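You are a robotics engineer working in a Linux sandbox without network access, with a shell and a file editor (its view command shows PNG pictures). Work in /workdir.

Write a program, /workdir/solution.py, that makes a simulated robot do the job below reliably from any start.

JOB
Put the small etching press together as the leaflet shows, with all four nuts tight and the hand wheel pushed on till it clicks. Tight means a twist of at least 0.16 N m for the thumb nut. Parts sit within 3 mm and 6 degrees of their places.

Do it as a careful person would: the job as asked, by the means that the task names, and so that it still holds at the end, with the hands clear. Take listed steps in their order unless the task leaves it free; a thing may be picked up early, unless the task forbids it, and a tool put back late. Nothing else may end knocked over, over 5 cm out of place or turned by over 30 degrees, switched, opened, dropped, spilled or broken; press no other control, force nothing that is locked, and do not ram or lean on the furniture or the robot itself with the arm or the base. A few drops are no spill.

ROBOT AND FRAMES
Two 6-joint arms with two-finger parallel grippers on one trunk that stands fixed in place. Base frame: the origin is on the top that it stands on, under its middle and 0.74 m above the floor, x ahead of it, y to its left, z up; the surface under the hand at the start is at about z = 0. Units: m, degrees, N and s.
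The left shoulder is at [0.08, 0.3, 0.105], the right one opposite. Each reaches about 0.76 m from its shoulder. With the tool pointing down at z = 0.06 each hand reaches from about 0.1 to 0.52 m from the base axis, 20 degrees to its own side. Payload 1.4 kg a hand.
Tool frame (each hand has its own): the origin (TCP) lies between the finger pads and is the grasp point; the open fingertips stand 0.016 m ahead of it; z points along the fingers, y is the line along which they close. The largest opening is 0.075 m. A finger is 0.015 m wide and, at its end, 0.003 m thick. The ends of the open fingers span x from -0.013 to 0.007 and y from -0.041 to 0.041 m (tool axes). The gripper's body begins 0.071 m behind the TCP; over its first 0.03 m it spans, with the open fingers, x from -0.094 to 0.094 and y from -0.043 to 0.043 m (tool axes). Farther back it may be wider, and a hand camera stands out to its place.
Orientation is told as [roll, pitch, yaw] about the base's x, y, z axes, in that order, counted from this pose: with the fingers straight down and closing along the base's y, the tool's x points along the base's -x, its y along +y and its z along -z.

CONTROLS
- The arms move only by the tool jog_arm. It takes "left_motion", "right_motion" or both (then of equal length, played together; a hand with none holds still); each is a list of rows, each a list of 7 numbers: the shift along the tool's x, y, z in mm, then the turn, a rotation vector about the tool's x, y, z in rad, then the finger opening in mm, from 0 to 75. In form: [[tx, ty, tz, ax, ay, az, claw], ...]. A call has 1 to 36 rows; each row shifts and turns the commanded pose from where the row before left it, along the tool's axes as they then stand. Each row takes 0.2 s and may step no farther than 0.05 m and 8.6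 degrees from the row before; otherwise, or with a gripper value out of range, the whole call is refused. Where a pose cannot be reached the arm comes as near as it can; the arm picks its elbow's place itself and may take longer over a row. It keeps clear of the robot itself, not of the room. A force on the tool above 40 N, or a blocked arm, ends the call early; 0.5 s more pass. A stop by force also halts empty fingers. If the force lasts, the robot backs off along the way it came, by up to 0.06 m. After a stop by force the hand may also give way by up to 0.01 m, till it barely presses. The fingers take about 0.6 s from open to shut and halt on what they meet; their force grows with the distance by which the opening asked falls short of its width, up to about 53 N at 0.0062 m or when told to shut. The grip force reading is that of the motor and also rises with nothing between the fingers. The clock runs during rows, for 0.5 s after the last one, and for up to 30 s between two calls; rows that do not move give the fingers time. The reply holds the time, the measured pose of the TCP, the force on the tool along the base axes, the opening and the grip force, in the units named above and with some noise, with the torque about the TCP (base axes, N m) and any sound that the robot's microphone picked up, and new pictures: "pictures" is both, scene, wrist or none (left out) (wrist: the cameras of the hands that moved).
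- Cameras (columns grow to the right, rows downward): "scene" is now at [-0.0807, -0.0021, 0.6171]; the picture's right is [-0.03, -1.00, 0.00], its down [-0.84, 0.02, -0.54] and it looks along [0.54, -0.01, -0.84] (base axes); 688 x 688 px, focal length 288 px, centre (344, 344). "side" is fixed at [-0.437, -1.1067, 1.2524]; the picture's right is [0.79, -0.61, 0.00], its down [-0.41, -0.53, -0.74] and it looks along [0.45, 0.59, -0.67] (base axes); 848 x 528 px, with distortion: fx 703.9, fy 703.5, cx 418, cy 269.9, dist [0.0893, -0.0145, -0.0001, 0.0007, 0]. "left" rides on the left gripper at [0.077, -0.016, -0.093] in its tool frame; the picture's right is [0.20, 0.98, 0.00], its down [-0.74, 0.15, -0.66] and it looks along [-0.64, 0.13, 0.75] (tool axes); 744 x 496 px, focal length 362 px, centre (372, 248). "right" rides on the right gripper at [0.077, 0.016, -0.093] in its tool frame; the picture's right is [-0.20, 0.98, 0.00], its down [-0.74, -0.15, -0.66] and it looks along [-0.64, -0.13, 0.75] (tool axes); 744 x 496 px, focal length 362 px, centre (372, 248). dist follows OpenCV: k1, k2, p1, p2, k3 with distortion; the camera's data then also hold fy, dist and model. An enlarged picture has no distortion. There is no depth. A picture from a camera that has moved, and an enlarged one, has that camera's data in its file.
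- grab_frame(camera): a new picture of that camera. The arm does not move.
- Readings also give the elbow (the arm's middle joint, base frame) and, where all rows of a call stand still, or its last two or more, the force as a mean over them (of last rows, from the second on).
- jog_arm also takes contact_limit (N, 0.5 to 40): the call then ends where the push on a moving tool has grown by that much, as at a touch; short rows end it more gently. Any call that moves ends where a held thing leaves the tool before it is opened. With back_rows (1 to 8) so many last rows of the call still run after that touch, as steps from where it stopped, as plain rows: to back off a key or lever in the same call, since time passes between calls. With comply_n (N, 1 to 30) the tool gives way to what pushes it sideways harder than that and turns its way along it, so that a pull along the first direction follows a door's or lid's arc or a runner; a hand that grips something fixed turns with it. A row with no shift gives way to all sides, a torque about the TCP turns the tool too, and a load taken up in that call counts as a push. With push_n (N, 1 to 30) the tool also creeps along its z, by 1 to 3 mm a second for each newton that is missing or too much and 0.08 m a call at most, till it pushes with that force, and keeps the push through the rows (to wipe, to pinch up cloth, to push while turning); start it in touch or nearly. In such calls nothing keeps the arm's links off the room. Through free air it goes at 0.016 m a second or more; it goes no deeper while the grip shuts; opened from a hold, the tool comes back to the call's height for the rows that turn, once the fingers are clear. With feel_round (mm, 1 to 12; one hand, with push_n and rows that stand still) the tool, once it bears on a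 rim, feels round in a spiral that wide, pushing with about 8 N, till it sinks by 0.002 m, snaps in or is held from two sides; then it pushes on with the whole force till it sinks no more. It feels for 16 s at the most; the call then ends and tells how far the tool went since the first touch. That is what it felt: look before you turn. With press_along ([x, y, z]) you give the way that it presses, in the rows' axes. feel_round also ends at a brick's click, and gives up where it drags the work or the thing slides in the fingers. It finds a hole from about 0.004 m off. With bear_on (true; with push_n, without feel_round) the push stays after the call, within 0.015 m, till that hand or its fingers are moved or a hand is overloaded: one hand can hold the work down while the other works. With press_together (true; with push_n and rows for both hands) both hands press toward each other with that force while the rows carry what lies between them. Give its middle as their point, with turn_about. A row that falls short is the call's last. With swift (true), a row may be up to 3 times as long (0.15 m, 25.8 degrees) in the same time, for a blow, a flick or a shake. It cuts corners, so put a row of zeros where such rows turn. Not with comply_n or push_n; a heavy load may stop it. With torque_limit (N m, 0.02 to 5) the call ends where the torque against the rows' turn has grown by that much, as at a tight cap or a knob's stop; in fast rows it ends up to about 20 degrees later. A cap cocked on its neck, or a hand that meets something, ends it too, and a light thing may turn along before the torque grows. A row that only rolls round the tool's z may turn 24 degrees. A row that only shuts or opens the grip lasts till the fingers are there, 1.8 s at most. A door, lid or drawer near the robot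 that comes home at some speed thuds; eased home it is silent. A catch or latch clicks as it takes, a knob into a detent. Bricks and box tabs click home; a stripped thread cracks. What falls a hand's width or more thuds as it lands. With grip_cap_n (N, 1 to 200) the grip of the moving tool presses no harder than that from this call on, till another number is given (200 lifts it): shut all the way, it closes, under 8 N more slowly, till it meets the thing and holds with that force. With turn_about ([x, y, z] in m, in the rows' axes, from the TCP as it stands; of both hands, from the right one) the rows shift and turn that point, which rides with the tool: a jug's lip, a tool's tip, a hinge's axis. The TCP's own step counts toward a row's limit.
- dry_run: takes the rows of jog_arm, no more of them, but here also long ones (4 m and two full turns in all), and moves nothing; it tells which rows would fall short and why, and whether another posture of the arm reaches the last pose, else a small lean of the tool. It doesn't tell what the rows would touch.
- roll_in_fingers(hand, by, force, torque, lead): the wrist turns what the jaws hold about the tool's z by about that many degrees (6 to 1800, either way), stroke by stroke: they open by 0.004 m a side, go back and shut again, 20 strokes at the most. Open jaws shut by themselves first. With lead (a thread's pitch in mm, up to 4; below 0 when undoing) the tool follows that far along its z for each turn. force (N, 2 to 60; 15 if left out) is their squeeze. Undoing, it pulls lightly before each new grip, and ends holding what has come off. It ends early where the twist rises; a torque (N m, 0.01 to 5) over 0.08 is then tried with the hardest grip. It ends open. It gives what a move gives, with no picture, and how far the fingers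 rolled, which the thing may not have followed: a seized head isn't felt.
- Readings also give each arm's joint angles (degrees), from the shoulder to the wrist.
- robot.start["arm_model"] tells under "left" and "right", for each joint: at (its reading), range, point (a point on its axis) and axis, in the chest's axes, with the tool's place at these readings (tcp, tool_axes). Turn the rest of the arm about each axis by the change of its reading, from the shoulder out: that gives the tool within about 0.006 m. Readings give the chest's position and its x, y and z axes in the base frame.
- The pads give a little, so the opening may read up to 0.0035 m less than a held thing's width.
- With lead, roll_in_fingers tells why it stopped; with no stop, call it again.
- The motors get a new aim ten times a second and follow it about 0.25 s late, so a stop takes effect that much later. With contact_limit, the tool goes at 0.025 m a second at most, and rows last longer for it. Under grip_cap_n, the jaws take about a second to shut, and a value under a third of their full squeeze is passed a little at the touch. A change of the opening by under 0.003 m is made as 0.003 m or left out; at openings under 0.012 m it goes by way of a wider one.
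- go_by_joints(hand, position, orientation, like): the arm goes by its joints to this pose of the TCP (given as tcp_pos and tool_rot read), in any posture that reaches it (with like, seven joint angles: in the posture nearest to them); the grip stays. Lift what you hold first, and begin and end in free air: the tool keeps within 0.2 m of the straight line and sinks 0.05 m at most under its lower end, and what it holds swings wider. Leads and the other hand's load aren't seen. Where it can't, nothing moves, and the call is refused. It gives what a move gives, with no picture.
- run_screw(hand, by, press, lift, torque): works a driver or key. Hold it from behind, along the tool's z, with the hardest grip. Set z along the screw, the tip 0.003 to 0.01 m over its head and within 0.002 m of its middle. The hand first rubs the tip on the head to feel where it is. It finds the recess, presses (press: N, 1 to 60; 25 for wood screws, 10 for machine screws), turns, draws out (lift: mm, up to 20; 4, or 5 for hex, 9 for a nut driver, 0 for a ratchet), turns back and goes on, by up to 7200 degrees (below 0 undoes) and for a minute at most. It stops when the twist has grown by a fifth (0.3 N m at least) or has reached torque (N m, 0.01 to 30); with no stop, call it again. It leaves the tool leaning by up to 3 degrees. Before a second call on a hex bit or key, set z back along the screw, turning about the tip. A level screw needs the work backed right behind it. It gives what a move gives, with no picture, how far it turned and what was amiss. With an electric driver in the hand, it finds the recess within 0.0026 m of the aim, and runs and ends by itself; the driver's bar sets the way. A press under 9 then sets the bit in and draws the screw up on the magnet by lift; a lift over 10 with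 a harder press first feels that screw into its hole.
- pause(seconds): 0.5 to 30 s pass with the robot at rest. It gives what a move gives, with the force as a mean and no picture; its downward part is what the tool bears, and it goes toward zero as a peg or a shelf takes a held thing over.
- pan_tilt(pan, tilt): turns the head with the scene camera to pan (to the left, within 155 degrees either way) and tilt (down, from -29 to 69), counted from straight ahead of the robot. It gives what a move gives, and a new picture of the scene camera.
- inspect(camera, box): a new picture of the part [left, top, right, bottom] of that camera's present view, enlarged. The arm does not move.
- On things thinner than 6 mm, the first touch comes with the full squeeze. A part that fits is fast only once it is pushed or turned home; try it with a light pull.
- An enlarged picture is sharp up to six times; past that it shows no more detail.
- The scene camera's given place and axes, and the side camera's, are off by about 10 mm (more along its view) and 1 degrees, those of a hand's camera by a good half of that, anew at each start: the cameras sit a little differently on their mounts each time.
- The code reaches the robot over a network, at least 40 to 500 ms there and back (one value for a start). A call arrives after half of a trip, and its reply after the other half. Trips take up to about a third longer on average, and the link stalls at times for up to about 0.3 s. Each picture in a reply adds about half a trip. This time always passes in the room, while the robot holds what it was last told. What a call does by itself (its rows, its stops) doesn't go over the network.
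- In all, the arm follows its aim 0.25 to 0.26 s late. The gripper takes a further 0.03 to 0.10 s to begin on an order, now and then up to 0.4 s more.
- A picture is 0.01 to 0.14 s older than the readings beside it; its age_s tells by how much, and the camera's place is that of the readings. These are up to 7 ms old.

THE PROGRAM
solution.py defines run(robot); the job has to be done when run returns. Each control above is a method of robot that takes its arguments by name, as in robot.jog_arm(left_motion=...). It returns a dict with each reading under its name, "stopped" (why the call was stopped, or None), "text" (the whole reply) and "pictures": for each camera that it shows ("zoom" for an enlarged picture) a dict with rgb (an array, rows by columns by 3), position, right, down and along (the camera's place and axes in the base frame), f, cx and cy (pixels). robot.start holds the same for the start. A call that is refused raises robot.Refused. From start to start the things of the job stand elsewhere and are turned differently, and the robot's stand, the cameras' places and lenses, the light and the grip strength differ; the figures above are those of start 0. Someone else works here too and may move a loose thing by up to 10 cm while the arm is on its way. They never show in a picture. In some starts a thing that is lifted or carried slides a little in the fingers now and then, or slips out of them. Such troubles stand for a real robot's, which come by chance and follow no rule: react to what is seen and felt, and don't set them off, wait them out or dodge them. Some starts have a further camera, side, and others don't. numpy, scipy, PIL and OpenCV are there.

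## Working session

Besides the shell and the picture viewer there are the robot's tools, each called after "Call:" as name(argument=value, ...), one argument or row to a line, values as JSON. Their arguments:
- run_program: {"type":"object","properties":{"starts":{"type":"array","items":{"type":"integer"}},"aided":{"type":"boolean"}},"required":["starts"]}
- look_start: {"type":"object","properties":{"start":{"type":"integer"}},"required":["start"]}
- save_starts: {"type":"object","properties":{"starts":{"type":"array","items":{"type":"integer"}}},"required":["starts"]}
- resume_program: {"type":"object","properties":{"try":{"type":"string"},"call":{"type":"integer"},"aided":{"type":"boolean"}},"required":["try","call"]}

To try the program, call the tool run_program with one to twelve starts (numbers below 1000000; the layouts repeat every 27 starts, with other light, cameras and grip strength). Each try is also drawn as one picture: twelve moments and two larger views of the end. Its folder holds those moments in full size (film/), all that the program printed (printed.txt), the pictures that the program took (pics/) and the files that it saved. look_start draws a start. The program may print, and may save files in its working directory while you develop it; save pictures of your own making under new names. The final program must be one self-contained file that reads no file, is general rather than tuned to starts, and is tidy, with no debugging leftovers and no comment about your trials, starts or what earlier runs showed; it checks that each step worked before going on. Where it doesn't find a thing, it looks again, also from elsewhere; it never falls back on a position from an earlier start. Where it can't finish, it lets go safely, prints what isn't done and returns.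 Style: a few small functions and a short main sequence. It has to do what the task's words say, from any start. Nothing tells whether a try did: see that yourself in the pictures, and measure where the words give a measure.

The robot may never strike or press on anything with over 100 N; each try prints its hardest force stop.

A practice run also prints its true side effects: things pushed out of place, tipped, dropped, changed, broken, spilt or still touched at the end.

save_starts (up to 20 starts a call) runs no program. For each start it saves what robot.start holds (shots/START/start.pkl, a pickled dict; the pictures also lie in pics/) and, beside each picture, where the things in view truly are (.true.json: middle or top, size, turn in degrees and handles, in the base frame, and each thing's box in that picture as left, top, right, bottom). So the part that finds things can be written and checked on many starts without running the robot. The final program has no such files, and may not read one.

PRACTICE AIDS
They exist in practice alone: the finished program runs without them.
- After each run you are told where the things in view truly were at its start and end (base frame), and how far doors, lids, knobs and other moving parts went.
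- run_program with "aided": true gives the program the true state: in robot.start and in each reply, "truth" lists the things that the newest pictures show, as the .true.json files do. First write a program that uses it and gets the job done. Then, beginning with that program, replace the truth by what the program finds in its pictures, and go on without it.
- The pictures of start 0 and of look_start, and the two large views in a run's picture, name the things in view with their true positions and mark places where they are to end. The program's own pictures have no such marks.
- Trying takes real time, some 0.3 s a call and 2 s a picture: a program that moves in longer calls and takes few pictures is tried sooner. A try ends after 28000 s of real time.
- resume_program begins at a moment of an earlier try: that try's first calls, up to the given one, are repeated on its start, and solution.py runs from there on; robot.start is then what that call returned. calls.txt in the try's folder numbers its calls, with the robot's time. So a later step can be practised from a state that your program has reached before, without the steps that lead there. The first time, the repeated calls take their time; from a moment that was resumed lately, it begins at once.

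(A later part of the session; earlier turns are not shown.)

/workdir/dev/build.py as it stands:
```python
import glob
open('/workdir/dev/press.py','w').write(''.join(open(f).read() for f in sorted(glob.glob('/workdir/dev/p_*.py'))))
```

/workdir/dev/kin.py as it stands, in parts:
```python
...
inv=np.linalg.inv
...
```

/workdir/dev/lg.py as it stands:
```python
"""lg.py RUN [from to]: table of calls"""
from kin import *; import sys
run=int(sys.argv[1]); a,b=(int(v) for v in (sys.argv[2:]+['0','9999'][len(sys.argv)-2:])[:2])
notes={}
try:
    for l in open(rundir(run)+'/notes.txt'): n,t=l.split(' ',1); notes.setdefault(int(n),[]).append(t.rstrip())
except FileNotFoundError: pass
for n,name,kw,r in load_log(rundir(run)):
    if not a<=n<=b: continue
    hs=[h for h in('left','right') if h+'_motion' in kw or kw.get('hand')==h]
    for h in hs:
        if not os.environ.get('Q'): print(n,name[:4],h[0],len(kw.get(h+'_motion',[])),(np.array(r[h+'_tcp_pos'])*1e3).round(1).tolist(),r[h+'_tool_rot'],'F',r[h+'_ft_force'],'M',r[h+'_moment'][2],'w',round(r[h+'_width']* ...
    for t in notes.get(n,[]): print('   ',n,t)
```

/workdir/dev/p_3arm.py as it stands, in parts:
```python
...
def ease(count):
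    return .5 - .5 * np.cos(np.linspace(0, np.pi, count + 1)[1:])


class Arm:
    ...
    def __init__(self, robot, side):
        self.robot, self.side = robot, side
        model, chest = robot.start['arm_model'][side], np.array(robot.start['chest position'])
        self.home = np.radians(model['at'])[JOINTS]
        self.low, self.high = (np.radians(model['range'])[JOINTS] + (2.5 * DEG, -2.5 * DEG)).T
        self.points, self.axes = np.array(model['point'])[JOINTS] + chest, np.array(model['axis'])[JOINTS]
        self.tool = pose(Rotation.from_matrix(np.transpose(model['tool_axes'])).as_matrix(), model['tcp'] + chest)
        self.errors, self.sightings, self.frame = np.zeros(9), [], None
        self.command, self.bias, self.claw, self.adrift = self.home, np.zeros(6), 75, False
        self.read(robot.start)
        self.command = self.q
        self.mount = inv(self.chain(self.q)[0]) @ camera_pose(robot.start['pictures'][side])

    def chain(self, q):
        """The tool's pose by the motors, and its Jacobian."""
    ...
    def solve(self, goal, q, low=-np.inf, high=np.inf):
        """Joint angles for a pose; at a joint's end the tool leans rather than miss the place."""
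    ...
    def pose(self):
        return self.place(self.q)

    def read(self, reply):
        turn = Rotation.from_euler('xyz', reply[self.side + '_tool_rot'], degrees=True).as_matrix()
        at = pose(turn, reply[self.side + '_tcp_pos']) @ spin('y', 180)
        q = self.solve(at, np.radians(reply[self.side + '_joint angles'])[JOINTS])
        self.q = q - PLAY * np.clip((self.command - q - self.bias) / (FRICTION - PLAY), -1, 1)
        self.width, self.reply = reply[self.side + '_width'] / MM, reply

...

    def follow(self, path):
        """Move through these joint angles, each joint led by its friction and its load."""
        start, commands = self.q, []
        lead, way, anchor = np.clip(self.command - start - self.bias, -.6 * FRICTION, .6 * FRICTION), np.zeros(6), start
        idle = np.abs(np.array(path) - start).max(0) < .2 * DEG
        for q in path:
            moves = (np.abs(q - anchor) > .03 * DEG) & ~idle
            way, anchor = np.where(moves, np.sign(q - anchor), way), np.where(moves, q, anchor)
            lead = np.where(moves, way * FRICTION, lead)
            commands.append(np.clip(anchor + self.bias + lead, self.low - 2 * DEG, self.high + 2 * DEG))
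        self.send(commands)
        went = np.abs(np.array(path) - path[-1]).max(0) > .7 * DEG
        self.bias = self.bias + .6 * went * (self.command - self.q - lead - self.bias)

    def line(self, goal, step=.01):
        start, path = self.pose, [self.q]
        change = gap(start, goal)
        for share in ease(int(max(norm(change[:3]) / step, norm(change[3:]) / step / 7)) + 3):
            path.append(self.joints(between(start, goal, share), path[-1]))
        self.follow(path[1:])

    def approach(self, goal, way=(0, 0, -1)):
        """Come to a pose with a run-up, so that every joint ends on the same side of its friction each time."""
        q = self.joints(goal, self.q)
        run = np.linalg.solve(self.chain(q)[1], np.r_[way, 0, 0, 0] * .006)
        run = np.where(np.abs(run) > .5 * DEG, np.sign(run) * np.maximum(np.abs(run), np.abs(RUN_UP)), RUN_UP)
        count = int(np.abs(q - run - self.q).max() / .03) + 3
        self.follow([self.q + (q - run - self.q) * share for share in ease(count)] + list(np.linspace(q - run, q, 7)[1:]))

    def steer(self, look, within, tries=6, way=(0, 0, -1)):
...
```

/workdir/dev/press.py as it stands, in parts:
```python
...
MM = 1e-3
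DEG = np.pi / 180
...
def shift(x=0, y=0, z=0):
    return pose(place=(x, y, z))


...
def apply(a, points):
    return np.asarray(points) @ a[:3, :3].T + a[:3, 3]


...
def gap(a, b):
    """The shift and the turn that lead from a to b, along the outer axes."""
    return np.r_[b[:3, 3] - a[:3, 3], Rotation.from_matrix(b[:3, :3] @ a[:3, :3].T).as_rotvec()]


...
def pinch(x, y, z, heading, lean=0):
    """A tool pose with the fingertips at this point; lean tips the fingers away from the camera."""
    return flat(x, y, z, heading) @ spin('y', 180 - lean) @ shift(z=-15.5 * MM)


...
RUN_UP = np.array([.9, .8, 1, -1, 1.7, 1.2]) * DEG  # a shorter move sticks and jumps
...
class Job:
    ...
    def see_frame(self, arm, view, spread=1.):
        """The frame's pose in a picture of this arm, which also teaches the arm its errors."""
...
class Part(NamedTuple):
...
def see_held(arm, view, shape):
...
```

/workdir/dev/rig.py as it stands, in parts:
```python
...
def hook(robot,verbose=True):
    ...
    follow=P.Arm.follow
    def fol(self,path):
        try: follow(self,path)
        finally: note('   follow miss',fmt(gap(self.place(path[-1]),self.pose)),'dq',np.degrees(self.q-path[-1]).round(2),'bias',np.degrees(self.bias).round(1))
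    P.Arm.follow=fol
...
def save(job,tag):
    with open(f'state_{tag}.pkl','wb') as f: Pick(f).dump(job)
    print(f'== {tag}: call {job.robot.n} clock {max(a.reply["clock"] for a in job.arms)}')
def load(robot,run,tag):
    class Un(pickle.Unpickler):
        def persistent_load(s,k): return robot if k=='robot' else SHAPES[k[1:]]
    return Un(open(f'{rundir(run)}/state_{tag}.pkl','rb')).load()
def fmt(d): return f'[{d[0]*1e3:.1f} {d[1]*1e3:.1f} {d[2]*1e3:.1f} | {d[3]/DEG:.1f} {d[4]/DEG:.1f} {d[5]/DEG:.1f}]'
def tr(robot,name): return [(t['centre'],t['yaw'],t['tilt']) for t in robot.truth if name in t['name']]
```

View /tmp/m.png

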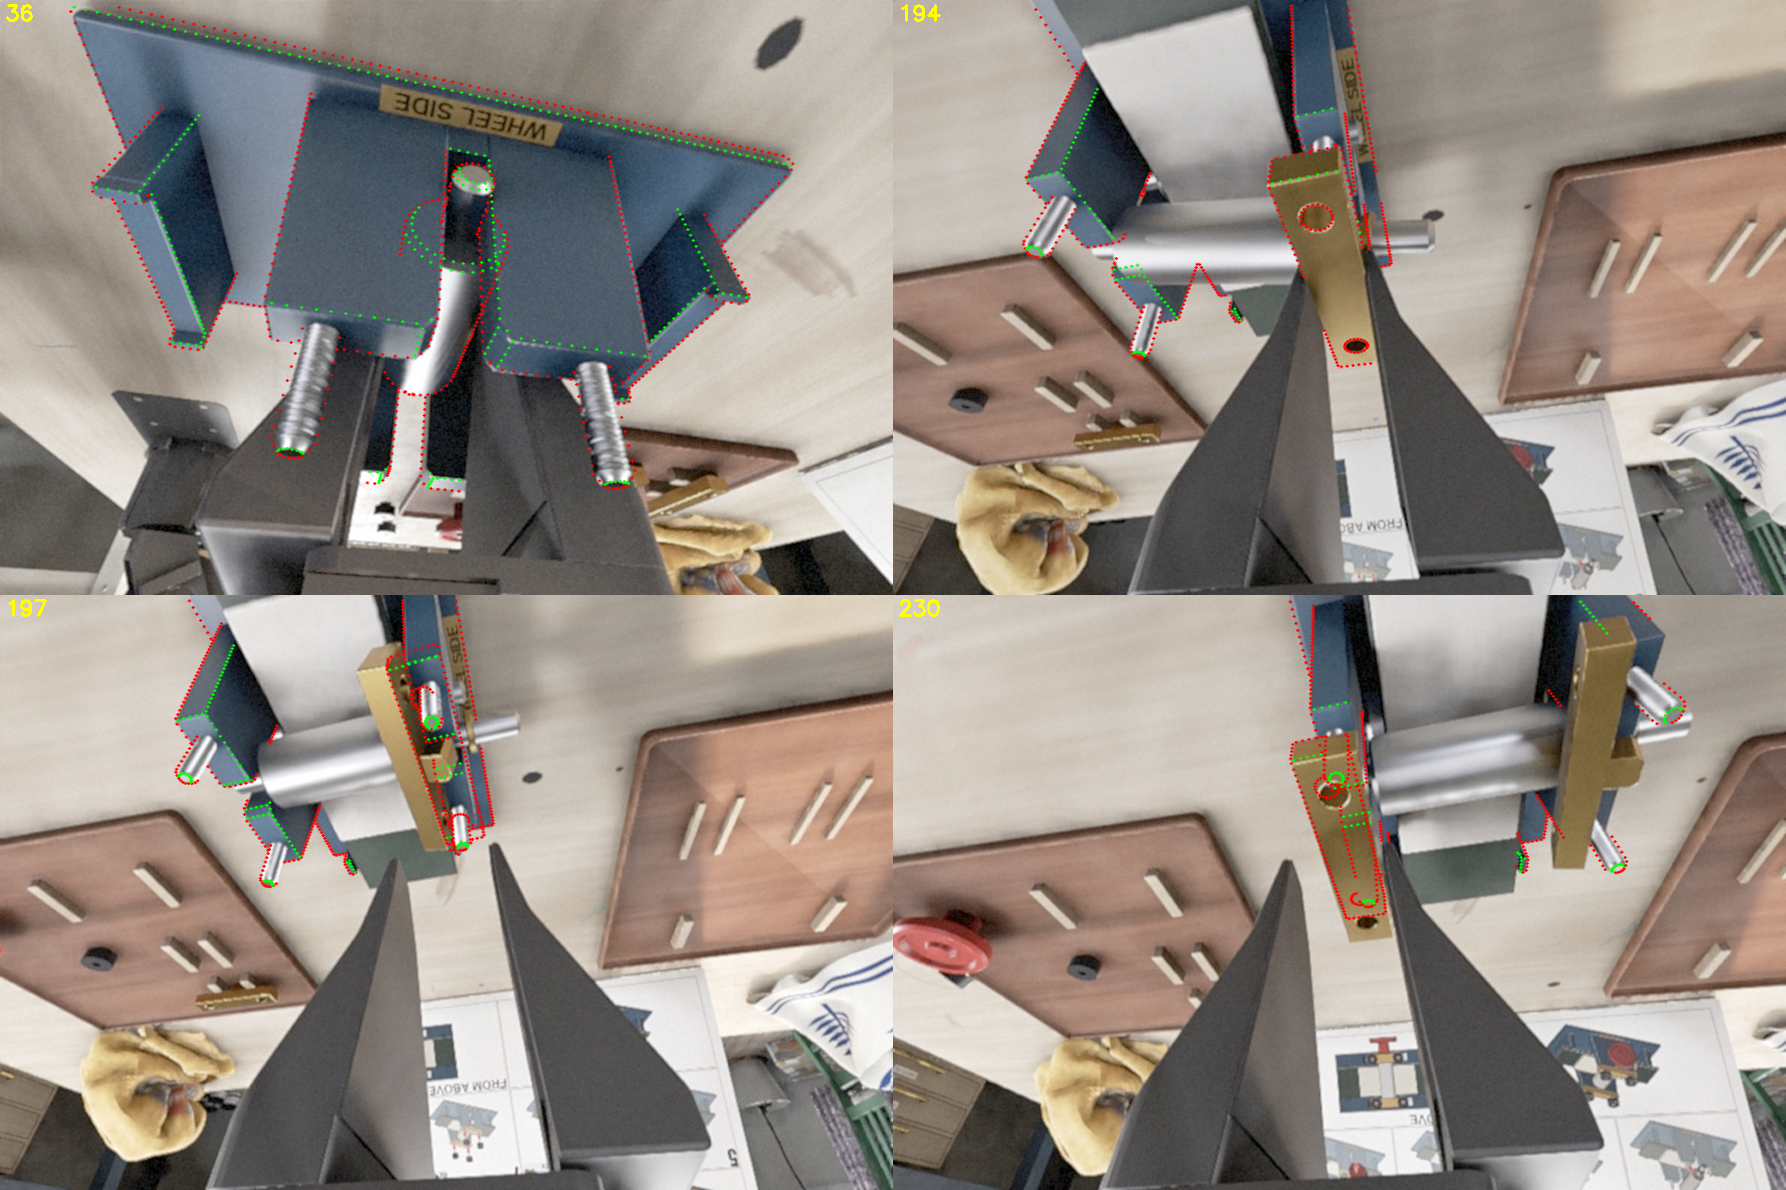

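```bash
cd /workdir; cat > solution.py <<'E'
import sys; sys.path.insert(0,'/workdir/dev')
from rig import *
def nudge(self, goal, point, rows=6, runup=1.):
    at, jacobian = self.chain(self.q + self.errors[:6])
    slopes = np.vstack([(jacobian[:3] + np.cross(jacobian[3:].T, at[:3, :3] @ point).T)[:2], jacobian[5:]])[:, 3:]
    change = np.linalg.solve(slopes, np.r_[(apply(goal, point) - apply(self.pose, point))[:2], gap(self.pose, goal)[5]])
    moves = np.abs(change) > np.array([.07, .07, .4]) * DEG
    q, run = self.q + np.r_[0, 0, 0, change * moves], RUN_UP * np.r_[0, 0, 0, moves]*runup
    if moves.any(): self.follow([self.q + (q - run - self.q) * share for share in ease(3)] + list(np.linspace(q - run, q, rows+1)[1:]))
    return moves
def dip(self, depth):
    slope = self.chain(self.q + self.errors[:6])[1][2, 1]
    self.follow([self.q + np.eye(6)[1] * -depth / slope * share for share in np.linspace(0, 1, 7)[1:]])
def run(robot):
    robot=hook(robot); job=load(robot,17,'over'); arm=job.right
    part=Part('thumb nut','right',shift(-.026,-.0408,.0875),pinch(0,0,.0045,0),22.6,200,(.03,.016))
    def over(height,d=np.eye(4)): return arm.frame @ shift(z=height) @ part.seat @ d @ inv(arm.held)
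    def look(height,d=np.eye(4)):
        view = arm.view(); see_held(arm, view, part.shape); job.see_frame(arm, view); return over(height,d)
    def rel(d): return fmt(gap(part.seat@d,inv(arm.frame)@arm.pose@arm.held))
    rng=np.random.default_rng(0)
    for k in range(6):
        d=shift(*rng.normal(size=2)*.002)
        arm.line(over(.032)); arm.approach(over(.026,d)); goal=look(.026,d); print('approach',rel(d))
        for i in range(4):
            m=nudge(arm,goal,arm.held[:3,3],(6,4,9)[k%3]); goal=look(.026,d); print('   ',m.astype(int),rel(d))
        dip(arm,.007); look(0); print('    dip  ',rel(d))
E
```

```text
(no output)
```

Call:
resume_program(
  try="017_start3",
  call=376,
  aided=true,
)

```text
start 3: the program ran to its end; ended at 629 s after 78 calls; force stops 0; side effects: ep nut3 is still touched; picture: runs/018_start3/film.png
truly, at the start (base frame, m): press frame middle [0.38, 0.016, 0.05], turned -17.0 degrees; lower roller middle [0.324, 0.181, 0.019], turned -91.0 degrees; bed plate middle [0.445, 0.249, 0.016], turned -91.0 degrees; felt pad middle [0.295, -0.24, 0.015], turned -90.0 degrees; top roller middle [0.316, 0.256, 0.019], turned -91.0 degrees; bearing bar middle [0.375, -0.22, 0.016], turned -90.0 degrees; bearing bar middle [0.44, -0.22, 0.016], turned -90.0 degrees; thumb nut middle [0.239, -0.479, 0.007], turned 70.0 degrees; thumb nut middle [0.359, -0.416, 0.009], turned -20.0 degrees; thumb nut middle [0.226, -0.4, 0.007], turned -119.0 degrees; thumb nut middle [0.362, -0.301, 0.012], turned -78.0 degrees; hand wheel middle [0.3, -0.36, 0.02], turned -90.0 degrees; roller tray middle [0.37, 0.25, 0.007], turned -91.0 degrees; fittings tray middle [0.365, -0.28, 0.008], turned -90.0 degrees; yellow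 t-shirt middle [0.603, -0.421, 0.032], its own corners (two of the hem, then the upper outer ends) [[0.524, -0.425, 0.001], [0.596, -0.417, 0.001], [0.652, -0.519, 0.001], [0.548, -0.344, 0.001]], the middle of its top edge [0.687, -0.443, 0.005], 21% lying open; fern print tea towel middle [0.614, 0.422, 0.029], its own corners [[0.506, 0.454, 0.001], [0.582, 0.358, 0.001], [0.649, 0.361, 0.001], [0.599, 0.512, 0.001]], 22% lying open
truly, at the end (base frame, m): press frame middle [0.194, -0.021, 0.05], turned -178.0 degrees; lower roller middle [0.194, -0.021, 0.025], turned -178.0 degrees; bed plate middle [0.193, -0.02, 0.042], turned -178.0 degrees; felt pad middle [0.191, -0.024, 0.047], turned -178.0 degrees; top roller middle [0.195, -0.011, 0.062], turned -178.0 degrees; bearing bar middle [0.193, 0.02, 0.078], turned -178.0 degrees; bearing bar middle [0.196, -0.062, 0.078], turned -177.0 degrees; thumb nut middle [0.239, -0.479, 0.007], turned 70.0 degrees; thumb nut middle [0.359, -0.416, 0.009], turned -20.0 degrees; thumb nut middle [0.226, -0.4, 0.007], turned -119.0 degrees; thumb nut middle [0.168, -0.062, 0.111], turned -72.0 degrees; hand wheel middle [0.3, -0.36, 0.02], turned -90.0 degrees; roller tray middle [0.37, 0.25, 0.007], turned -91.0 degrees; fittings tray middle [0.365, -0.28, 0.008], turned -90.0 degrees; fern print tea towel middle [0.614, 0.422, 0.029], its own corners [[0.506, 0.454, 0.001], [0.582, 0.358, 0.001], [0.649, 0.361, 0.001], [0.599, 0.512, 0.001]], 22% lying open
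approach [-0.1 0.5 25.9 | -0.0 -0.2 -0.0]
    [0 1 0] [-0.1 0.5 25.2 | -0.1 -0.3 -0.1]
    [0 1 0] [-0.4 0.6 25.2 | -0.0 -0.5 -0.1]
    [0 1 0] [0.3 0.1 25.0 | -0.1 -0.6 -0.1]
    [0 1 0] [0.7 -0.0 24.9 | -0.1 -0.7 -0.1]
    dip   [0.9 -0.0 17.3 | -1.6 0.1 -0.1]
approach [2.3 -0.2 24.6 | -0.0 -0.2 -0.3]
    [1 1 0] [-1.3 -0.0 25.0 | 0.0 0.7 -0.3]
    [1 1 0] [-0.2 0.6 24.7 | 0.2 0.3 -0.3]
    [0 1 0] [-0.2 0.9 24.6 | 0.3 0.4 -0.3]
    [1 1 0] [-0.1 -0.3 24.4 | 0.0 0.2 -0.2]
    dip   [-0.0 -0.5 18.3 | -1.0 1.0 -0.2]
approach [1.7 -1.4 24.4 | -0.2 0.0 -0.3]
    [0 1 0] [-0.8 0.5 24.6 | 0.3 0.6 -0.4]
    [1 1 0] [-0.3 0.5 24.3 | 0.2 0.4 -0.4]
    [0 1 0] [0.7 -0.1 23.9 | -0.0 0.2 -0.4]
    [0 1 0] [-1.1 1.0 24.1 | 0.3 0.4 -0.3]
    dip   [-1.6 1.3 15.8 | -1.3 1.5 -0.1]
approach [-2.0 0.1 24.9 | -0.2 0.0 0.3]
    [1 1 0] [-0.6 -0.7 23.6 | -0.4 -0.3 0.3]
    [1 1 0] [0.6 0.1 23.2 | -0.3 -0.8 0.3]
    [1 1 0] [-0.7 -0.5 23.4 | -0.5 -0.5 0.3]
    [1 1 0] [-0.5 -0.7 23.2 | -0.5 -0.5 0.3]
    dip   [-0.9 -0.3 15.7 | -2.0 0.3 0.4]
approach [-1.3 -0.0 25.1 | -0.2 0.4 0.2]
    [1 1 0] [-1.0 1.1 23.9 | -0.1 0.2 0.2]
    [1 1 0] [-0.0 0.3 23.7 | -0.3 0.0 0.3]
    [1 1 0] [-0.4 -0.9 23.5 | -0.6 0.1 0.3]
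    [1 0 0] [-0.4 -1.3 23.5 | -0.7 -0.1 0.3]
    dip   [-0.1 -0.7 17.6 | -1.8 0.7 0.3]
approach [1.0 -0.1 24.1 | -0.3 -0.3 0.1]
    [1 1 0] [0.2 0.3 23.8 | -0.3 -0.0 0.0]
    [1 0 0] [-0.2 -0.4 23.6 | -0.4 -0.0 0.1]
    [1 0 0] [-0.3 -0.3 23.5 | -0.4 0.1 0.1]
    [1 0 0] [0.1 0.0 23.3 | -0.4 -0.2 0.1]
    dip   [0.2 0.2 15.5 | -1.9 0.7 0.1]
```

```bash
cd /workdir/dev; python3 lg.py 18 1 78 | grep -E "follow|shape2" | sed 's/follow miss//; s/match shape2//' | cut -c1-150 | head -80
```

```text
    1     [1.0 0.0 0.9 | -0.0 -0.3 -0.8] dq [-0.08 -0.09 -0.17  0.13  0.27  0.67] bias [-0.1 -0.5 -0.2  0.2  0.   0.1]
    2     [0.5 0.6 -0.0 | 0.0 -0.1 -0.1] dq [ 0.04  0.07 -0.1  -0.07  0.1   0.1 ] bias [-0.2 -0.5 -0.2  0.2 -0.   0. ]
    4     [-0.3 -0.4 -1.0 | -0.1 0.1 -0.2] dq [-0.05 -0.03  0.26 -0.13 -0.07  0.13] bias [-0.2 -0.5 -0.2  0.2  0.   0. ]
    6     [-0.3 0.2 0.1 | 0.0 0.1 0.0] dq [ 0.02  0.    0.   -0.   -0.09  0.  ] bias [-0.2 -0.5 -0.2  0.2  0.1  0. ]
    8     [-0.3 0.1 -0.1 | -0.1 -0.1 0.1] dq [ 0.14  0.05 -0.03  0.03  0.12  0.01] bias [-0.2 -0.5 -0.2  0.2  0.   0. ]
    10     [0.2 0.0 -0.2 | -0.0 -0.2 0.0] dq [ 0.06 -0.02  0.03 -0.07  0.17  0.05] bias [-0.2 -0.5 -0.2  0.2 -0.1  0. ]
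    12     [0.9 -0.3 -0.2 | -0.2 0.1 -0.2] dq [-0.17  0.22 -0.17  0.16  0.05  0.04] bias [-0.2 -0.6 -0.2  0.2 -0.1  0. ]
    14     [0.4 0.3 2.5 | 0.2 -0.2 0.2] dq [ 0.02 -0.11 -0.49  0.32  0.08 -0.16] bias [-0.2 -0.6  0.1  0.  -0.1  0. ]
    15     [2.2 0.4 -1.3 | -0.0 -0.1 -0.2] dq [-0.28  0.25  0.01 -0.3   0.09 -0.09] bias [ 0.  -0.7  0.1  0.2 -0.1  0.1]
    17     [-2.0 -0.5 -0.4 | -0.2 0.3 0.1] dq [ 0.21 -0.07  0.21  0.14 -0.15  0.1 ] bias [ 0.  -0.7  0.1  0.1 -0.1  0.1]
    19     [0.2 0.3 -0.1 | 0.1 -0.0 -0.0] dq [-0.   -0.03  0.03 -0.12 -0.02 -0.  ] bias [ 0.  -0.7  0.1  0.2 -0.   0.1]
    21     [-0.1 0.4 -0.0 | 0.2 0.2 -0.0] dq [-0.08  0.02  0.02 -0.08 -0.25 -0.07] bias [ 0.  -0.7  0.1  0.2  0.1  0.1]
    23     [-0.5 -0.2 0.0 | -0.1 -0.0 0.0] dq [ 0.12  0.01 -0.02  0.13  0.09  0.1 ] bias [ 0.  -0.7  0.1  0.1  0.1  0.1]
    25     [0.5 -0.8 0.8 | 0.2 -0.2 -0.0] dq [-0.12 -0.39  0.18 -0.12  0.09 -0.08] bias [ 0.  -0.5  0.1  0.1  0.1  0.1]
    27     [0.9 -2.1 -0.6 | -0.2 -0.3 -0.1] dq [-0.15 -0.25  0.37 -0.07  0.39 -0.09] bias [ 0.  -0.3 -0.1  0.2  0.1  0.1]
    28     [1.6 -0.8 -1.9 | -0.2 -0.1 -0.3] dq [-0.27  0.07  0.33 -0.31  0.2   0.04] bias [ 0.2 -0.4 -0.3  0.3 -0.1  0.1]
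    30     [-1.0 0.8 -0.2 | 0.1 0.2 -0.0] dq [ 0.13  0.05  0.01 -0.03 -0.2   0.13] bias [ 0.2 -0.4 -0.3  0.3  0.1  0.1]
    32     [-0.4 0.5 -0.1 | 0.1 0.1 0.0] dq [ 0.07  0.02  0.01 -0.05 -0.07  0.06] bias [ 0.2 -0.4 -0.3  0.4  0.1  0.1]
    34     [0.3 -0.6 -0.3 | -0.2 -0.3 0.1] dq [ 0.09 -0.01  0.03  0.02  0.35 -0.03] bias [ 0.2 -0.4 -0.3  0.4 -0.1  0.1]
    36     [-1.2 0.7 0.3 | 0.2 0.4 0.0] dq [ 0.06  0.05 -0.07  0.07 -0.38  0.03] bias [ 0.2 -0.4 -0.3  0.4  0.1  0.1]
    38     [-0.5 -0.2 -1.5 | -0.3 0.1 0.1] dq [ 0.11  0.25  0.1  -0.    0.05 -0.02] bias [ 0.2 -0.5 -0.3  0.4  0.1  0.1]
    40     [0.1 0.1 3.1 | -0.3 -0.2 0.5] dq [ 0.22  0.26 -1.02  0.91  0.33 -0.25] bias [ 0.2 -0.7  0.3 -0.2  0.1  0.1]
    41     [-2.0 0.3 -1.0 | -0.0 -0.2 0.3] dq [ 0.49 -0.21  0.44 -0.32  0.18  0.15] bias [-0.1 -0.6  0.   0.   0.  -0. ]
    43     [-0.3 -0.7 -0.8 | -0.2 0.2 -0.1] dq [-0.07  0.03  0.17  0.04 -0.07  0.05] bias [-0.1 -0.6  0.   0.   0.1 -0. ]
    45     [0.7 0.4 -0.2 | 0.0 -0.3 0.0] dq [ 0.06  0.01 -0.   -0.17  0.22  0.02] bias [-0.1 -0.6  0.   0.1 -0.1 -0. ]
    47     [-0.5 -0.3 -0.2 | -0.1 0.2 -0.0] dq [-0.    0.01  0.06  0.06 -0.1   0.  ] bias [-0.1 -0.6  0.   0.1 -0.  -0. ]
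    49     [-0.6 -0.3 0.0 | -0.1 0.1 0.0] dq [ 0.08  0.01 -0.    0.14  0.01  0.06] bias [-0.1 -0.6  0.  -0.  -0.  -0. ]
    51     [-0.8 0.3 -0.5 | -0.2 0.0 0.2] dq [ 0.24  0.18 -0.08  0.1   0.09  0.01] bias [-0.1 -0.7  0.  -0.  -0.  -0. ]
    53     [0.1 -0.1 3.2 | 0.2 -0.5 -0.0] dq [ 0.12 -0.38 -0.4   0.33  0.27  0.16] bias [-0.1 -0.5  0.3 -0.2 -0.2 -0. ]
    54     [-0.5 -0.2 -0.8 | -0.1 0.2 -0.0] dq [ 0.03  0.08  0.11  0.   -0.07  0.05] bias [-0.1 -0.5  0.2 -0.2 -0.1 -0. ]
    56     [-1.6 1.6 -1.1 | 0.3 0.2 0.1] dq [ 0.26  0.02  0.27 -0.39 -0.32  0.14] bias [-0.1 -0.5  0.2  0.   0.1 -0. ]
    58     [0.1 0.2 -0.1 | 0.0 0.0 -0.0] dq [-0.01  0.03  0.   -0.05 -0.05  0.  ] bias [-0.1 -0.5  0.2  0.   0.1 -0. ]
    60     [0.3 -0.9 -0.1 | -0.1 0.1 -0.0] dq [-0.18 -0.01  0.06  0.09 -0.05 -0.13] bias [-0.1 -0.5  0.2 -0.   0.1 -0. ]
    62     [-0.7 -0.9 0.0 | -0.3 0.0 0.1] dq [ 0.13  0.    0.    0.25  0.16 -0.01] bias [-0.1 -0.5  0.2 -0.2  0.1 -0. ]
    64     [0.3 0.5 1.2 | 0.3 -0.2 -0.0] dq [ 0.01 -0.2  -0.11 -0.05  0.01  0.03] bias [-0.1 -0.4  0.2 -0.2  0.1 -0. ]
    66     [-1.1 -1.2 1.5 | -0.2 -0.1 0.3] dq [ 0.18 -0.18 -0.16  0.45  0.17 -0.15] bias [-0.1 -0.3  0.3 -0.4  0.1 -0. ]
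    67     [1.2 0.2 -1.7 | -0.2 -0.4 0.0] dq [ 0.08  0.13  0.19 -0.36  0.43  0.05] bias [-0.2 -0.4  0.2 -0.2 -0.1 -0.1]
    69     [-0.4 0.3 -0.8 | 0.0 0.1 -0.1] dq [ 0.03  0.02  0.18 -0.18 -0.11  0.1 ] bias [-0.2 -0.4  0.2 -0.1 -0.1 -0.1]
    71     [-0.0 -0.4 -0.3 | -0.2 -0.1 0.1] dq [ 0.11  0.03  0.02  0.04  0.23 -0.02] bias [-0.2 -0.4  0.2 -0.1 -0.1 -0.1]
    73     [0.2 -0.3 -0.1 | -0.1 0.2 -0.1] dq [-0.13  0.07 -0.03  0.1  -0.09  0.01] bias [-0.2 -0.4  0.2 -0.2 -0.1 -0.1]
    75     [-0.5 0.2 -0.2 | -0.1 -0.1 0.1] dq [ 0.17  0.02  0.01 -0.02  0.09  0.02] bias [-0.2 -0.4  0.2 -0.2 -0.1 -0.1]
    77     [0.1 0.0 -0.5 | -0.1 0.1 -0.0] dq [-0.03  0.18 -0.06  0.06 -0.01  0.01] bias [-0.2 -0.5  0.2 -0.2 -0.1 -0.1]
```

```bash
cd /workdir/dev; python3 - <<'E'
s=open('p_3arm.py').read()
s=s.replace("""        self.command = self.q
        self.mount""","""        self.command = self.aim = self.q
        self.mount""")
s=s.replace("""        self.bias = self.bias + .6 * went * (self.command - self.q - lead - self.bias)
""","""        self.bias = self.bias + .6 * went * (self.command - self.q - lead - self.bias)
        self.aim = np.where(idle, self.aim, self.command - lead - self.bias)
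""")
s=s.replace("""        count = int(np.abs(q - run - self.q).max() / .03) + 3
        self.follow([self.q + (q - run - self.q) * share for share in ease(count)] + list(np.linspace(q - run, q, 7)[1:]))
""","""        self.run_up(q, run)

    def run_up(self, q, run):
        count = int(np.abs(q - run - self.q).max() / .03) + 3
        self.follow([self.q + (q - run - self.q) * share for share in ease(count)] + list(np.linspace(q - run, q, 7)[1:]))

    def nudge(self, goal, point):
        \"\"\"Make good the sideways miss of a point of the tool with the wrist alone.\"\"\"
        at, jacobian = self.chain(self.q + self.errors[:6])
        slopes = np.vstack([(jacobian[:3] + np.cross(jacobian[3:].T, at[:3, :3] @ point).T)[:2], jacobian[5:]])
        miss = np.r_[(apply(goal, point) - apply(self.pose, point))[:2], gap(self.pose, goal)[5]]
        change = np.r_[0, 0, 0, np.linalg.solve(slopes[:, 3:], miss)]
        moves = np.abs(change) > np.array([1, 1, 1, .08, .08, .4]) * DEG
        self.run_up(np.where(moves, self.aim + .8 * change, self.q), RUN_UP * moves)

    def dip(self, depth):
        \"\"\"Go down by the shoulder alone, which is straight down at the height of the studs.\"\"\"
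        change = np.eye(6)[1] * -depth / self.chain(self.q)[1][2, 1]
        self.follow(np.linspace(self.q, self.q + change, 7)[1:])
""")
open('p_3arm.py','w').write(s)
E
python3 build.py; cd ..
cat > solution.py <<'E'
import sys; sys.path.insert(0,'/workdir/dev')
from rig import *
def txt(r): return [l for l in r['text'].split('\n') if not l.startswith(('clock','left_','right_','chest','head','left joints','right joints'))]
def run(robot):
    robot=hook(robot); job=load(robot,17,'over'); arm=job.right; arm.aim=arm.q
    part=Part('thumb nut','right',shift(-.026,-.0408,.0875),pinch(0,0,.0045,0),22.6,200,(.03,.016))
    def over(height,d=np.eye(4)): return arm.frame @ shift(z=height) @ part.seat @ d @ inv(arm.held)
    def look(height,d=np.eye(4)):
        view = arm.view(); see_held(arm, view, part.shape); job.see_frame(arm, view); return over(height,d)
    def rel(d=np.eye(4)): return gap(part.seat@d,inv(arm.frame)@arm.pose@arm.held)
    for off in ((1,0),(0,1),(-1,0),(0,-1),(0,0)):
        d=shift(off[0]*MM,off[1]*MM)
        arm.line(over(.023)); arm.approach(over(.016,d)); goal=look(.016,d); print('approach',fmt(rel(d)))
        for i in range(6):
            if norm(rel(d)[:2])<.4*MM: break
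            arm.nudge(goal,arm.held[:3,3]); goal=look(.016,d); print('   ',fmt(rel(d)))
        arm.dip(rel()[2]-.007); look(0); print(off,'dip  ',fmt(rel()),arm.reply['right_ft_force'],tr(robot,'nut')[-1])
    save(job,'down')
E
```

```text
(no output)
```

Call:
resume_program(
  try="017_start3",
  call=376,
  aided=true,
)

```text
start 3: the program ran to its end; ended at 638 s after 83 calls; force stops 0; side effects: ep nut3 is still touched; picture: runs/019_start3/film.png
truly, at the start (base frame, m): press frame middle [0.38, 0.016, 0.05], turned -17.0 degrees; lower roller middle [0.324, 0.181, 0.019], turned -91.0 degrees; bed plate middle [0.445, 0.249, 0.016], turned -91.0 degrees; felt pad middle [0.295, -0.24, 0.015], turned -90.0 degrees; top roller middle [0.316, 0.256, 0.019], turned -91.0 degrees; bearing bar middle [0.375, -0.22, 0.016], turned -90.0 degrees; bearing bar middle [0.44, -0.22, 0.016], turned -90.0 degrees; thumb nut middle [0.239, -0.479, 0.007], turned 70.0 degrees; thumb nut middle [0.359, -0.416, 0.009], turned -20.0 degrees; thumb nut middle [0.226, -0.4, 0.007], turned -119.0 degrees; thumb nut middle [0.362, -0.301, 0.012], turned -78.0 degrees; hand wheel middle [0.3, -0.36, 0.02], turned -90.0 degrees; roller tray middle [0.37, 0.25, 0.007], turned -91.0 degrees; fittings tray middle [0.365, -0.28, 0.008], turned -90.0 degrees; yellow t-shirt middle [0.603, -0.421, 0.032], its own corners (two of the hem, then the upper outer ends) [[0.524, -0.425, 0.001], [0.596, -0.417, 0.001], [0.652, -0.519, 0.001], [0.548, -0.344, 0.001]], the middle of its top edge [0.687, -0.443, 0.005], 21% lying open; fern print tea towel middle [0.614, 0.422, 0.029], its own corners [[0.506, 0.454, 0.001], [0.582, 0.358, 0.001], [0.649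, 0.361, 0.001], [0.599, 0.512, 0.001]], 22% lying open
truly, at the end (base frame, m): press frame middle [0.194, -0.021, 0.05], turned -178.0 degrees; lower roller middle [0.194, -0.021, 0.025], turned -178.0 degrees; bed plate middle [0.193, -0.02, 0.042], turned -178.0 degrees; felt pad middle [0.191, -0.024, 0.047], turned -178.0 degrees; top roller middle [0.195, -0.011, 0.062], turned -178.0 degrees; bearing bar middle [0.193, 0.02, 0.078], turned -178.0 degrees; bearing bar middle [0.196, -0.062, 0.078], turned -177.0 degrees; thumb nut middle [0.239, -0.479, 0.007], turned 70.0 degrees; thumb nut middle [0.359, -0.416, 0.009], turned -20.0 degrees; thumb nut middle [0.226, -0.4, 0.007], turned -119.0 degrees; thumb nut middle [0.168, -0.063, 0.107], turned -66.0 degrees; hand wheel middle [0.3, -0.36, 0.02], turned -90.0 degrees; roller tray middle [0.37, 0.25, 0.007], turned -91.0 degrees; fittings tray middle [0.365, -0.28, 0.008], turned -90.0 degrees; fern print tea towel middle [0.614, 0.422, 0.029], its own corners [[0.506, 0.454, 0.001], [0.582, 0.358, 0.001], [0.649, 0.361, 0.001], [0.599, 0.512, 0.001]], 22% lying open; press leaflet middle [0.62, 0.02, 0.133], turned -90.0 degrees
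approach [0.1 0.9 16.0 | 0.1 -0.3 -0.0]
    [-1.5 -0.9 15.8 | -0.4 -0.2 -0.3]
    [0.6 2.0 15.7 | 0.2 -0.7 -0.3]
    [-0.5 -0.9 15.6 | -0.3 -0.6 -0.3]
    [-0.1 -0.6 15.4 | -0.3 -0.7 -0.2]
    [0.2 1.8 15.4 | 0.2 -0.7 -0.3]
    [-0.0 -0.9 15.3 | -0.3 -0.7 -0.2]
(1, 0) dip   [0.1 -0.5 6.4 | -1.9 0.2 -0.2] [-2.9, -3.4, -1.0] ([0.17, -0.063, 0.101], -72.0, 0)
approach [-0.2 -0.8 14.4 | 0.2 0.1 -0.3]
    [0.4 0.3 13.9 | 0.5 -0.1 -0.4]
    [0.1 0.8 13.6 | 0.5 -0.3 -0.4]
    [-1.1 -1.1 13.8 | 0.1 0.2 -0.4]
    [-0.6 -0.4 13.5 | 0.2 -0.1 -0.4]
    [-0.3 0.2 13.3 | 0.4 -0.0 -0.4]
(0, 1) dip   [-0.1 1.5 11.9 | 0.1 0.3 -0.4] [-2.6, -5.0, 4.4] ([0.169, -0.061, 0.107], -66.0, 1)
approach [-0.0 1.1 12.0 | -0.5 0.3 0.0]
    [-1.8 -1.2 12.1 | -1.0 0.5 -0.0]
    [-2.4 1.4 12.3 | -0.4 0.9 -0.3]
    [-3.4 -0.9 12.2 | -1.0 1.1 -0.2]
    [-3.4 -0.8 12.2 | -1.0 1.0 -0.2]
    [-3.2 -0.8 12.3 | -1.0 1.0 -0.1]
    [-2.8 -0.8 12.2 | -1.1 0.6 -0.0]
(-1, 0) dip   [-3.4 -0.8 12.1 | -1.3 0.5 0.0] [-2.9, -5.8, 5.0] ([0.166, -0.064, 0.107], -66.0, 2)
approach [9.7 1.3 11.5 | -1.1 -2.1 -0.3]
    [9.3 0.4 11.1 | -1.4 -2.0 -0.2]
    [9.4 0.5 10.9 | -1.4 -2.1 -0.3]
    [9.4 0.7 10.8 | -1.4 -2.1 -0.4]
    [9.0 1.2 11.5 | -0.7 -1.2 0.3]
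    [-22.8 -3.4 21.3 | -0.5 8.1 -0.7]
    [-4.5 0.1 14.8 | -0.4 2.9 -0.4]
(0, -1) dip   [-4.2 -1.2 12.5 | -1.0 3.3 -0.4] [-2.8, -4.9, 6.0] ([0.166, -0.064, 0.107], -66.0, 4)
approach [-3.4 -1.9 13.4 | -0.9 1.0 -0.4]
    [-2.7 -1.1 12.1 | -0.8 1.0 0.2]
    [-2.9 -1.5 12.1 | -1.0 0.8 -0.0]
    [-2.8 -0.9 12.1 | -0.8 0.9 0.0]
    [-2.7 -0.8 12.1 | -0.8 0.8 -0.0]
    [-2.4 -0.8 12.1 | -0.8 0.7 -0.0]
    [-1.9 -0.7 12.1 | -0.9 0.5 0.0]
(0, 0) dip   [-1.5 -0.6 12.0 | -1.1 0.5 0.0] [-2.9, -6.0, 4.4] ([0.168, -0.063, 0.107], -66.0, 2)
== down: call 83 clock 637.5
```

```bash
cd /workdir/dev; J=1 python3 lg.py 19 1 34 | grep -v "match" | sed 's/follow miss//; s/F \[.*M [-0-9.]* w [0-9.]* [0-9]*//' | cut -c1-170; cat s1.py s2.py
```

```text
1 jog_ r 3 [175.5, -63.7, 133.1] [-1.3, -2.2, 3.4]  ('q', [57.8, 3.1, 99.2, 77.5, 92.5, 54.4])  
    1     [0.1 -0.1 1.8 | -0.1 -0.3 -0.5] dq [ 0.12 -0.11 -0.34  0.4   0.34  0.66] bias [-0.1 -0.5 -0.1  0.   0.   0.1]
2 jog_ r 10 [175.4, -61.4, 123.8] [-1.1, -2.1, 4.2]  ('q', [58.0, 3.4, 101.1, 75.2, 92.4, 53.8])  
    2     [0.4 1.4 -0.0 | 0.1 -0.1 -0.0] dq [ 0.1   0.13 -0.16 -0.16  0.04  0.15] bias [-0.2 -0.6 -0.   0.1  0.   0. ]
4 jog_ r 9 [174.7, -63.9, 123.8] [-1.6, -1.9, 3.9]  ('q', [57.9, 3.3, 101.1, 75.7, 92.5, 54.1])  
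    4     [-0.7 -1.6 -0.2 | -0.3 0.2 -0.3] dq [-0.06 -0.08  0.17  0.29  0.03  0.27] bias [-0.2 -0.6 -0.  -0.1  0.   0. ]
6 jog_ r 9 [176.7, -61.0, 123.4] [-1.0, -2.4, 3.9]  ('q', [57.9, 3.4, 101.2, 74.9, 92.6, 54.1])  
    6     [0.6 1.7 -0.1 | 0.4 -0.1 0.1] dq [ 0.03  0.06 -0.05 -0.37 -0.08 -0.02] bias [-0.2 -0.6 -0.   0.1  0.1  0. ]
8 jog_ r 9 [175.2, -63.4, 123.5] [-1.7, -2.2, 3.9]  ('q', [58.0, 3.4, 101.2, 75.6, 92.8, 54.1])  
    8     [-1.1 -0.5 -0.0 | -0.3 0.0 0.0] dq [0.2  0.01 0.   0.23 0.12 0.19] bias [-0.2 -0.6 -0.   0.  -0.   0. ]
10 jog_ r 9 [175.3, -63.0, 123.4] [-1.6, -2.2, 3.9]  ('q', [58.0, 3.4, 101.1, 75.5, 92.8, 54.1])  
    10     [-0.4 -0.8 -0.0 | -0.2 0.1 0.0] dq [-0.01  0.01  0.01  0.19  0.   -0.01] bias [-0.2 -0.6 -0.  -0.1 -0.   0. ]
12 jog_ r 10 [176.3, -61.4, 123.2] [-1.1, -2.3, 3.8]  ('q', [57.9, 3.4, 101.2, 75.0, 92.5, 54.1])  
    12     [1.0 0.7 -0.1 | 0.3 -0.0 -0.1] dq [-0.19 -0.03  0.05 -0.3  -0.15 -0.05] bias [-0.2 -0.6 -0.   0.1  0.1  0. ]
14 jog_ r 9 [176.2, -63.9, 123.3] [-1.8, -2.4, 3.9]  ('q', [57.9, 3.4, 101.1, 75.5, 92.9, 54.1])  
    14     [0.1 -0.9 0.0 | -0.3 -0.2 0.1] dq [ 0.07  0.   -0.03  0.18  0.29 -0.03] bias [-0.2 -0.6 -0.  -0.  -0.1  0. ]
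16 jog_ r 6 [176.0, -63.1, 114.0] [-3.5, -0.8, 3.9]  ('q', [57.9, 5.7, 101.1, 75.6, 92.7, 54.1])  
    16     [-0.3 0.4 -1.0 | -0.1 0.4 -0.1] dq [-0.08  0.34 -0.08  0.05 -0.3  -0.02] bias [-0.2 -0.8 -0.  -0.  -0.1  0. ]
18 jog_ r 4 [177.8, -62.6, 135.8] [-0.8, -1.3, 3.9]  ('q', [56.9, 3.6, 98.2, 78.0, 91.5, 53.0])  
    18     [1.7 1.1 4.6 | 0.6 -0.5 0.0] dq [-0.11 -0.27 -0.84  0.35  0.09 -0.16] bias [-0.2 -0.6  0.5 -0.2 -0.2  0. ]
19 jog_ r 10 [175.5, -62.6, 122.5] [-1.4, -0.7, 3.9]  ('q', [57.3, 4.2, 100.8, 75.8, 91.4, 53.4])  
    19     [0.0 -0.5 -0.8 | 0.2 0.4 -0.2] dq [-0.31 -0.09  0.34 -0.23 -0.41 -0.12] bias [-0.  -0.5  0.3 -0.1  0.1  0.1]
21 jog_ r 9 [176.2, -61.7, 122.0] [-1.2, -0.9, 3.8]  ('q', [57.2, 4.1, 100.8, 75.5, 91.4, 53.4])  
    21     [-0.1 1.0 -0.6 | 0.2 -0.1 -0.0] dq [ 0.11  0.01  0.11 -0.29 -0.02  0.14] bias [-0.  -0.5  0.3  0.1  0.1  0.1]
23 jog_ r 10 [175.9, -61.5, 121.9] [-1.1, -0.8, 3.8]  ('q', [57.2, 4.2, 100.8, 75.4, 91.2, 53.5])  
    23     [-0.1 0.1 -0.1 | 0.1 0.0 -0.0] dq [-0.01 -0.02  0.06 -0.07 -0.08 -0.01] bias [-0.  -0.5  0.3  0.1  0.2  0.1]
25 jog_ r 9 [174.6, -62.8, 122.2] [-1.5, -0.5, 3.8]  ('q', [57.3, 4.2, 100.9, 75.8, 91.3, 53.5])  
    25     [-0.7 -0.5 0.1 | -0.3 0.1 0.0] dq [ 0.11  0.07 -0.08  0.29  0.08  0.09] bias [-0.  -0.5  0.3 -0.1  0.2  0.1]
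27 jog_ r 9 [175.3, -62.0, 121.7] [-1.4, -0.7, 3.8]  ('q', [57.3, 4.2, 100.9, 75.6, 91.3, 53.5])  
    27     [-0.3 -0.7 -0.3 | -0.3 0.0 0.0] dq [0.04 0.05 0.03 0.15 0.12 0.03] bias [-0.  -0.5  0.3 -0.2  0.2  0.1]
29 jog_ r 9 [175.6, -61.5, 121.5] [-1.2, -0.7, 3.8]  ('q', [57.3, 4.2, 100.9, 75.5, 91.3, 53.5])  
    29     [-0.1 -0.3 -0.1 | 0.0 0.1 -0.0] dq [-0.09 -0.02  0.07  0.01 -0.14 -0.08] bias [-0.  -0.5  0.3 -0.2  0.2  0.1]
31 jog_ r 6 [175.6, -61.0, 119.8] [-1.6, -0.4, 3.8]  ('q', [57.3, 4.8, 100.7, 75.6, 91.3, 53.5])  
    31     [-0.2 0.3 4.8 | 0.9 -0.6 0.0] dq [ 0.07 -0.96 -0.17  0.08 -0.    0.06] bias [-0.   0.   0.3 -0.2  0.2  0.1]
33 jog_ r 4 [177.2, -63.2, 131.2] [-2.0, -1.0, 4.1]  ('q', [57.3, 4.6, 98.3, 78.1, 92.0, 53.3])  
    33     [1.6 -0.5 -0.7 | -0.3 -0.3 -0.2] dq [-0.11  0.13 -0.04 -0.01  0.41  0.12] bias [-0.   0.   0.3 -0.2  0.2  0.1]
34 jog_ r 10 [174.7, -61.6, 120.1] [-2.2, -0.7, 4.3]  ('q', [57.8, 4.9, 100.5, 76.0, 91.8, 53.6])  
    34     [0.3 0.7 -4.0 | -0.4 -0.0 0.1] dq [ 0.19  0.51  0.35 -0.51  0.26  0.11] bias [-0.1 -0.3  0.1  0.1 -0.   0. ]
from rig import *; from plot import *
run=int(sys.argv[1]); D=pickle.load(open(rundir(run)+'/sys.pkl','rb'))
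job=load(None,run,'sys'); arm=job.left if len(sys.argv)<3 else job.right
F=arm.frame; A=[];B=[]
for j in range(6):
    d=[x for x in D if x[0]==j]; c=np.array([x[1] for x in d]); q=np.array([x[2] for x in d])
    P_=[F@inv(x[3]) for x in d]; J=arm.chain(q[0]+arm.errors[:6])[1]; w=np.array([1,1,1,.15,.15,.15])
    g=np.array([gap(P_[0],p) for p in P_]); dq=q-q[0]; oth=dq.copy(); oth[:,j]=0
    v=((g-oth@J.T)*w)@(J[:,j]*w)/np.sum((J[:,j]*w)**2)
    A.append(panel([(np.degrees(c[:,j]-q[0,j]),np.degrees(dq[:,j])),(np.degrees(c[:,j]-q[0,j]),np.degrees(v))],f'j{j+1} q(red), seen(green) vs cmd'))
    B.append(panel([(np.degrees(dq[:,j]),np.degrees(v-dq[:,j]))],f'j{j+1} seen-q vs q'))
    print(j,'others moved',np.degrees(np.ptp(oth,axis=0)).round(2),'rest mm',(1e3*np.std((g-oth@J.T-v[:,None]*J[:,j]),axis=0)).round(2))
grid(A[:3]+B[:3]+A[3:]+B[3:],3)
from rig import *
np.set_printoptions(precision=2,suppress=True,linewidth=200)
run=int(sys.argv[1]); D=pickle.load(open(rundir(run)+'/sys.pkl','rb'))
job=load(None,run,'sys'); arm=job.left if len(sys.argv)<3 else job.right; F=arm.frame
S=np.array([1e3]*3+[1/DEG]*3)
tags=sorted({d[0][:2] for d in D})
for t in tags:
    d=[x for x in D if x[0][:2]==t]; T=[F@inv(x[3]) for x in d]
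    g=np.array([gap(arm.place(x[1]),p) for x,p in zip(d,T)])[::3]*S
    print(t,'true-cmd mean',g.mean(0),'sd',g.std(0)); l=np.degrees([x[1]-x[2] for x in d])[::3]; print('     lead',l.mean(0),l.std(0))
    for k in (1,2):
        m=np.array([gap(a,b) for a,b in zip(T[k-1::3],T[k::3])])*S
        print('     step',k,m.mean(0),m.std(0))
```

```bash
cd /workdir/dev; python3 - <<'E'
s=open('p_3arm.py').read()
s=s.replace("def follow(self, path):","def follow(self, path, free=True):")
s=s.replace("went = np.abs(np.array(path) - path[-1]).max(0) > .7 * DEG","went = free & (np.abs(np.array(path) - path[-1]).max(0) > .7 * DEG)")
s=s.replace("def line(self, goal, step=.01):","def line(self, goal, step=.01, free=True):")
s=s.replace("self.follow(path[1:])","self.follow(path[1:], free)")
s=s.replace("self.aim + .8 * change","self.aim + .55 * change")
s=s.replace("self.follow(np.linspace(self.q, self.q + change, 7)[1:])","self.follow(np.linspace(self.q, self.q + change, 7)[1:], False)")
open('p_3arm.py','w').write(s)
s=open('rig.py').read()
s=s.replace("""    def fol(self,path):
        try: follow(self,path)""","""    def fol(self,path,*a):
        try: follow(self,path,*a)""")
s+='''def txt(r): return [l for l in r['text'].split('\\n') if not l.startswith(('clock','left_','right_','chest','head','left joints','right joints'))]
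'''
open('rig.py','w').write(s)
E
python3 build.py; cd ..; cat > solution.py <<'E'
import sys; sys.path.insert(0,'/workdir/dev')
from rig import *
def run(robot):
    robot=hook(robot); job=load(robot,17,'over'); arm=job.right; arm.aim=arm.q
    part=Part('thumb nut','right',shift(-.026,-.0408,.0875),pinch(0,0,.0045,0),22.6,200,(.03,.016))
    def over(height,d=np.eye(4)): return arm.frame @ shift(z=height) @ part.seat @ d @ inv(arm.held)
    def look(height,d=np.eye(4)):
        view = arm.view(); see_held(arm, view, part.shape); job.see_frame(arm, view); return over(height,d)
    def rel(d=np.eye(4)): return gap(part.seat@d,inv(arm.frame)@arm.pose@arm.held)
    arm.line(over(.023)); arm.approach(over(.0165))
    for i in range(16):
        goal=look(.0165); m=rel(); print(fmt(m))
        if m[2]<.0135: arm.dip(m[2]-.017)
        elif norm(m[:2])>.0025: arm.approach(goal)
        elif norm(m[:2])>.0007: arm.nudge(goal,arm.held[:3,3])
        else:
            arm.dip(m[2]-.007); look(0); print('dip  ',fmt(rel()),arm.reply['right_ft_force'],tr(robot,'nut')[-1])
            if rel()[2]<.0105: break
    else: return
    save(job,'in')
    arm.line(over(-.002),.002,False); look(0); print('down',fmt(rel()),arm.reply['right_ft_force'],tr(robot,'nut')[-1])
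    save(job,'down')
    for k in range(3):
        t=arm.reply['clock']
        r=robot.roll_in_fingers(hand='right',by=720,lead=1,torque=.25); arm.read(r); print(txt(r),round(r['clock']-t),r['right_ft_force'],r['right_moment'],arm.width,r['right_tcp_pos'],r['right_tool_rot'])
        arm.view(); print(tr(robot,'nut')[-1],tr(robot,'press frame'))
        if 'nothing' in r['text']: break
E
```

```text
(no output)
```

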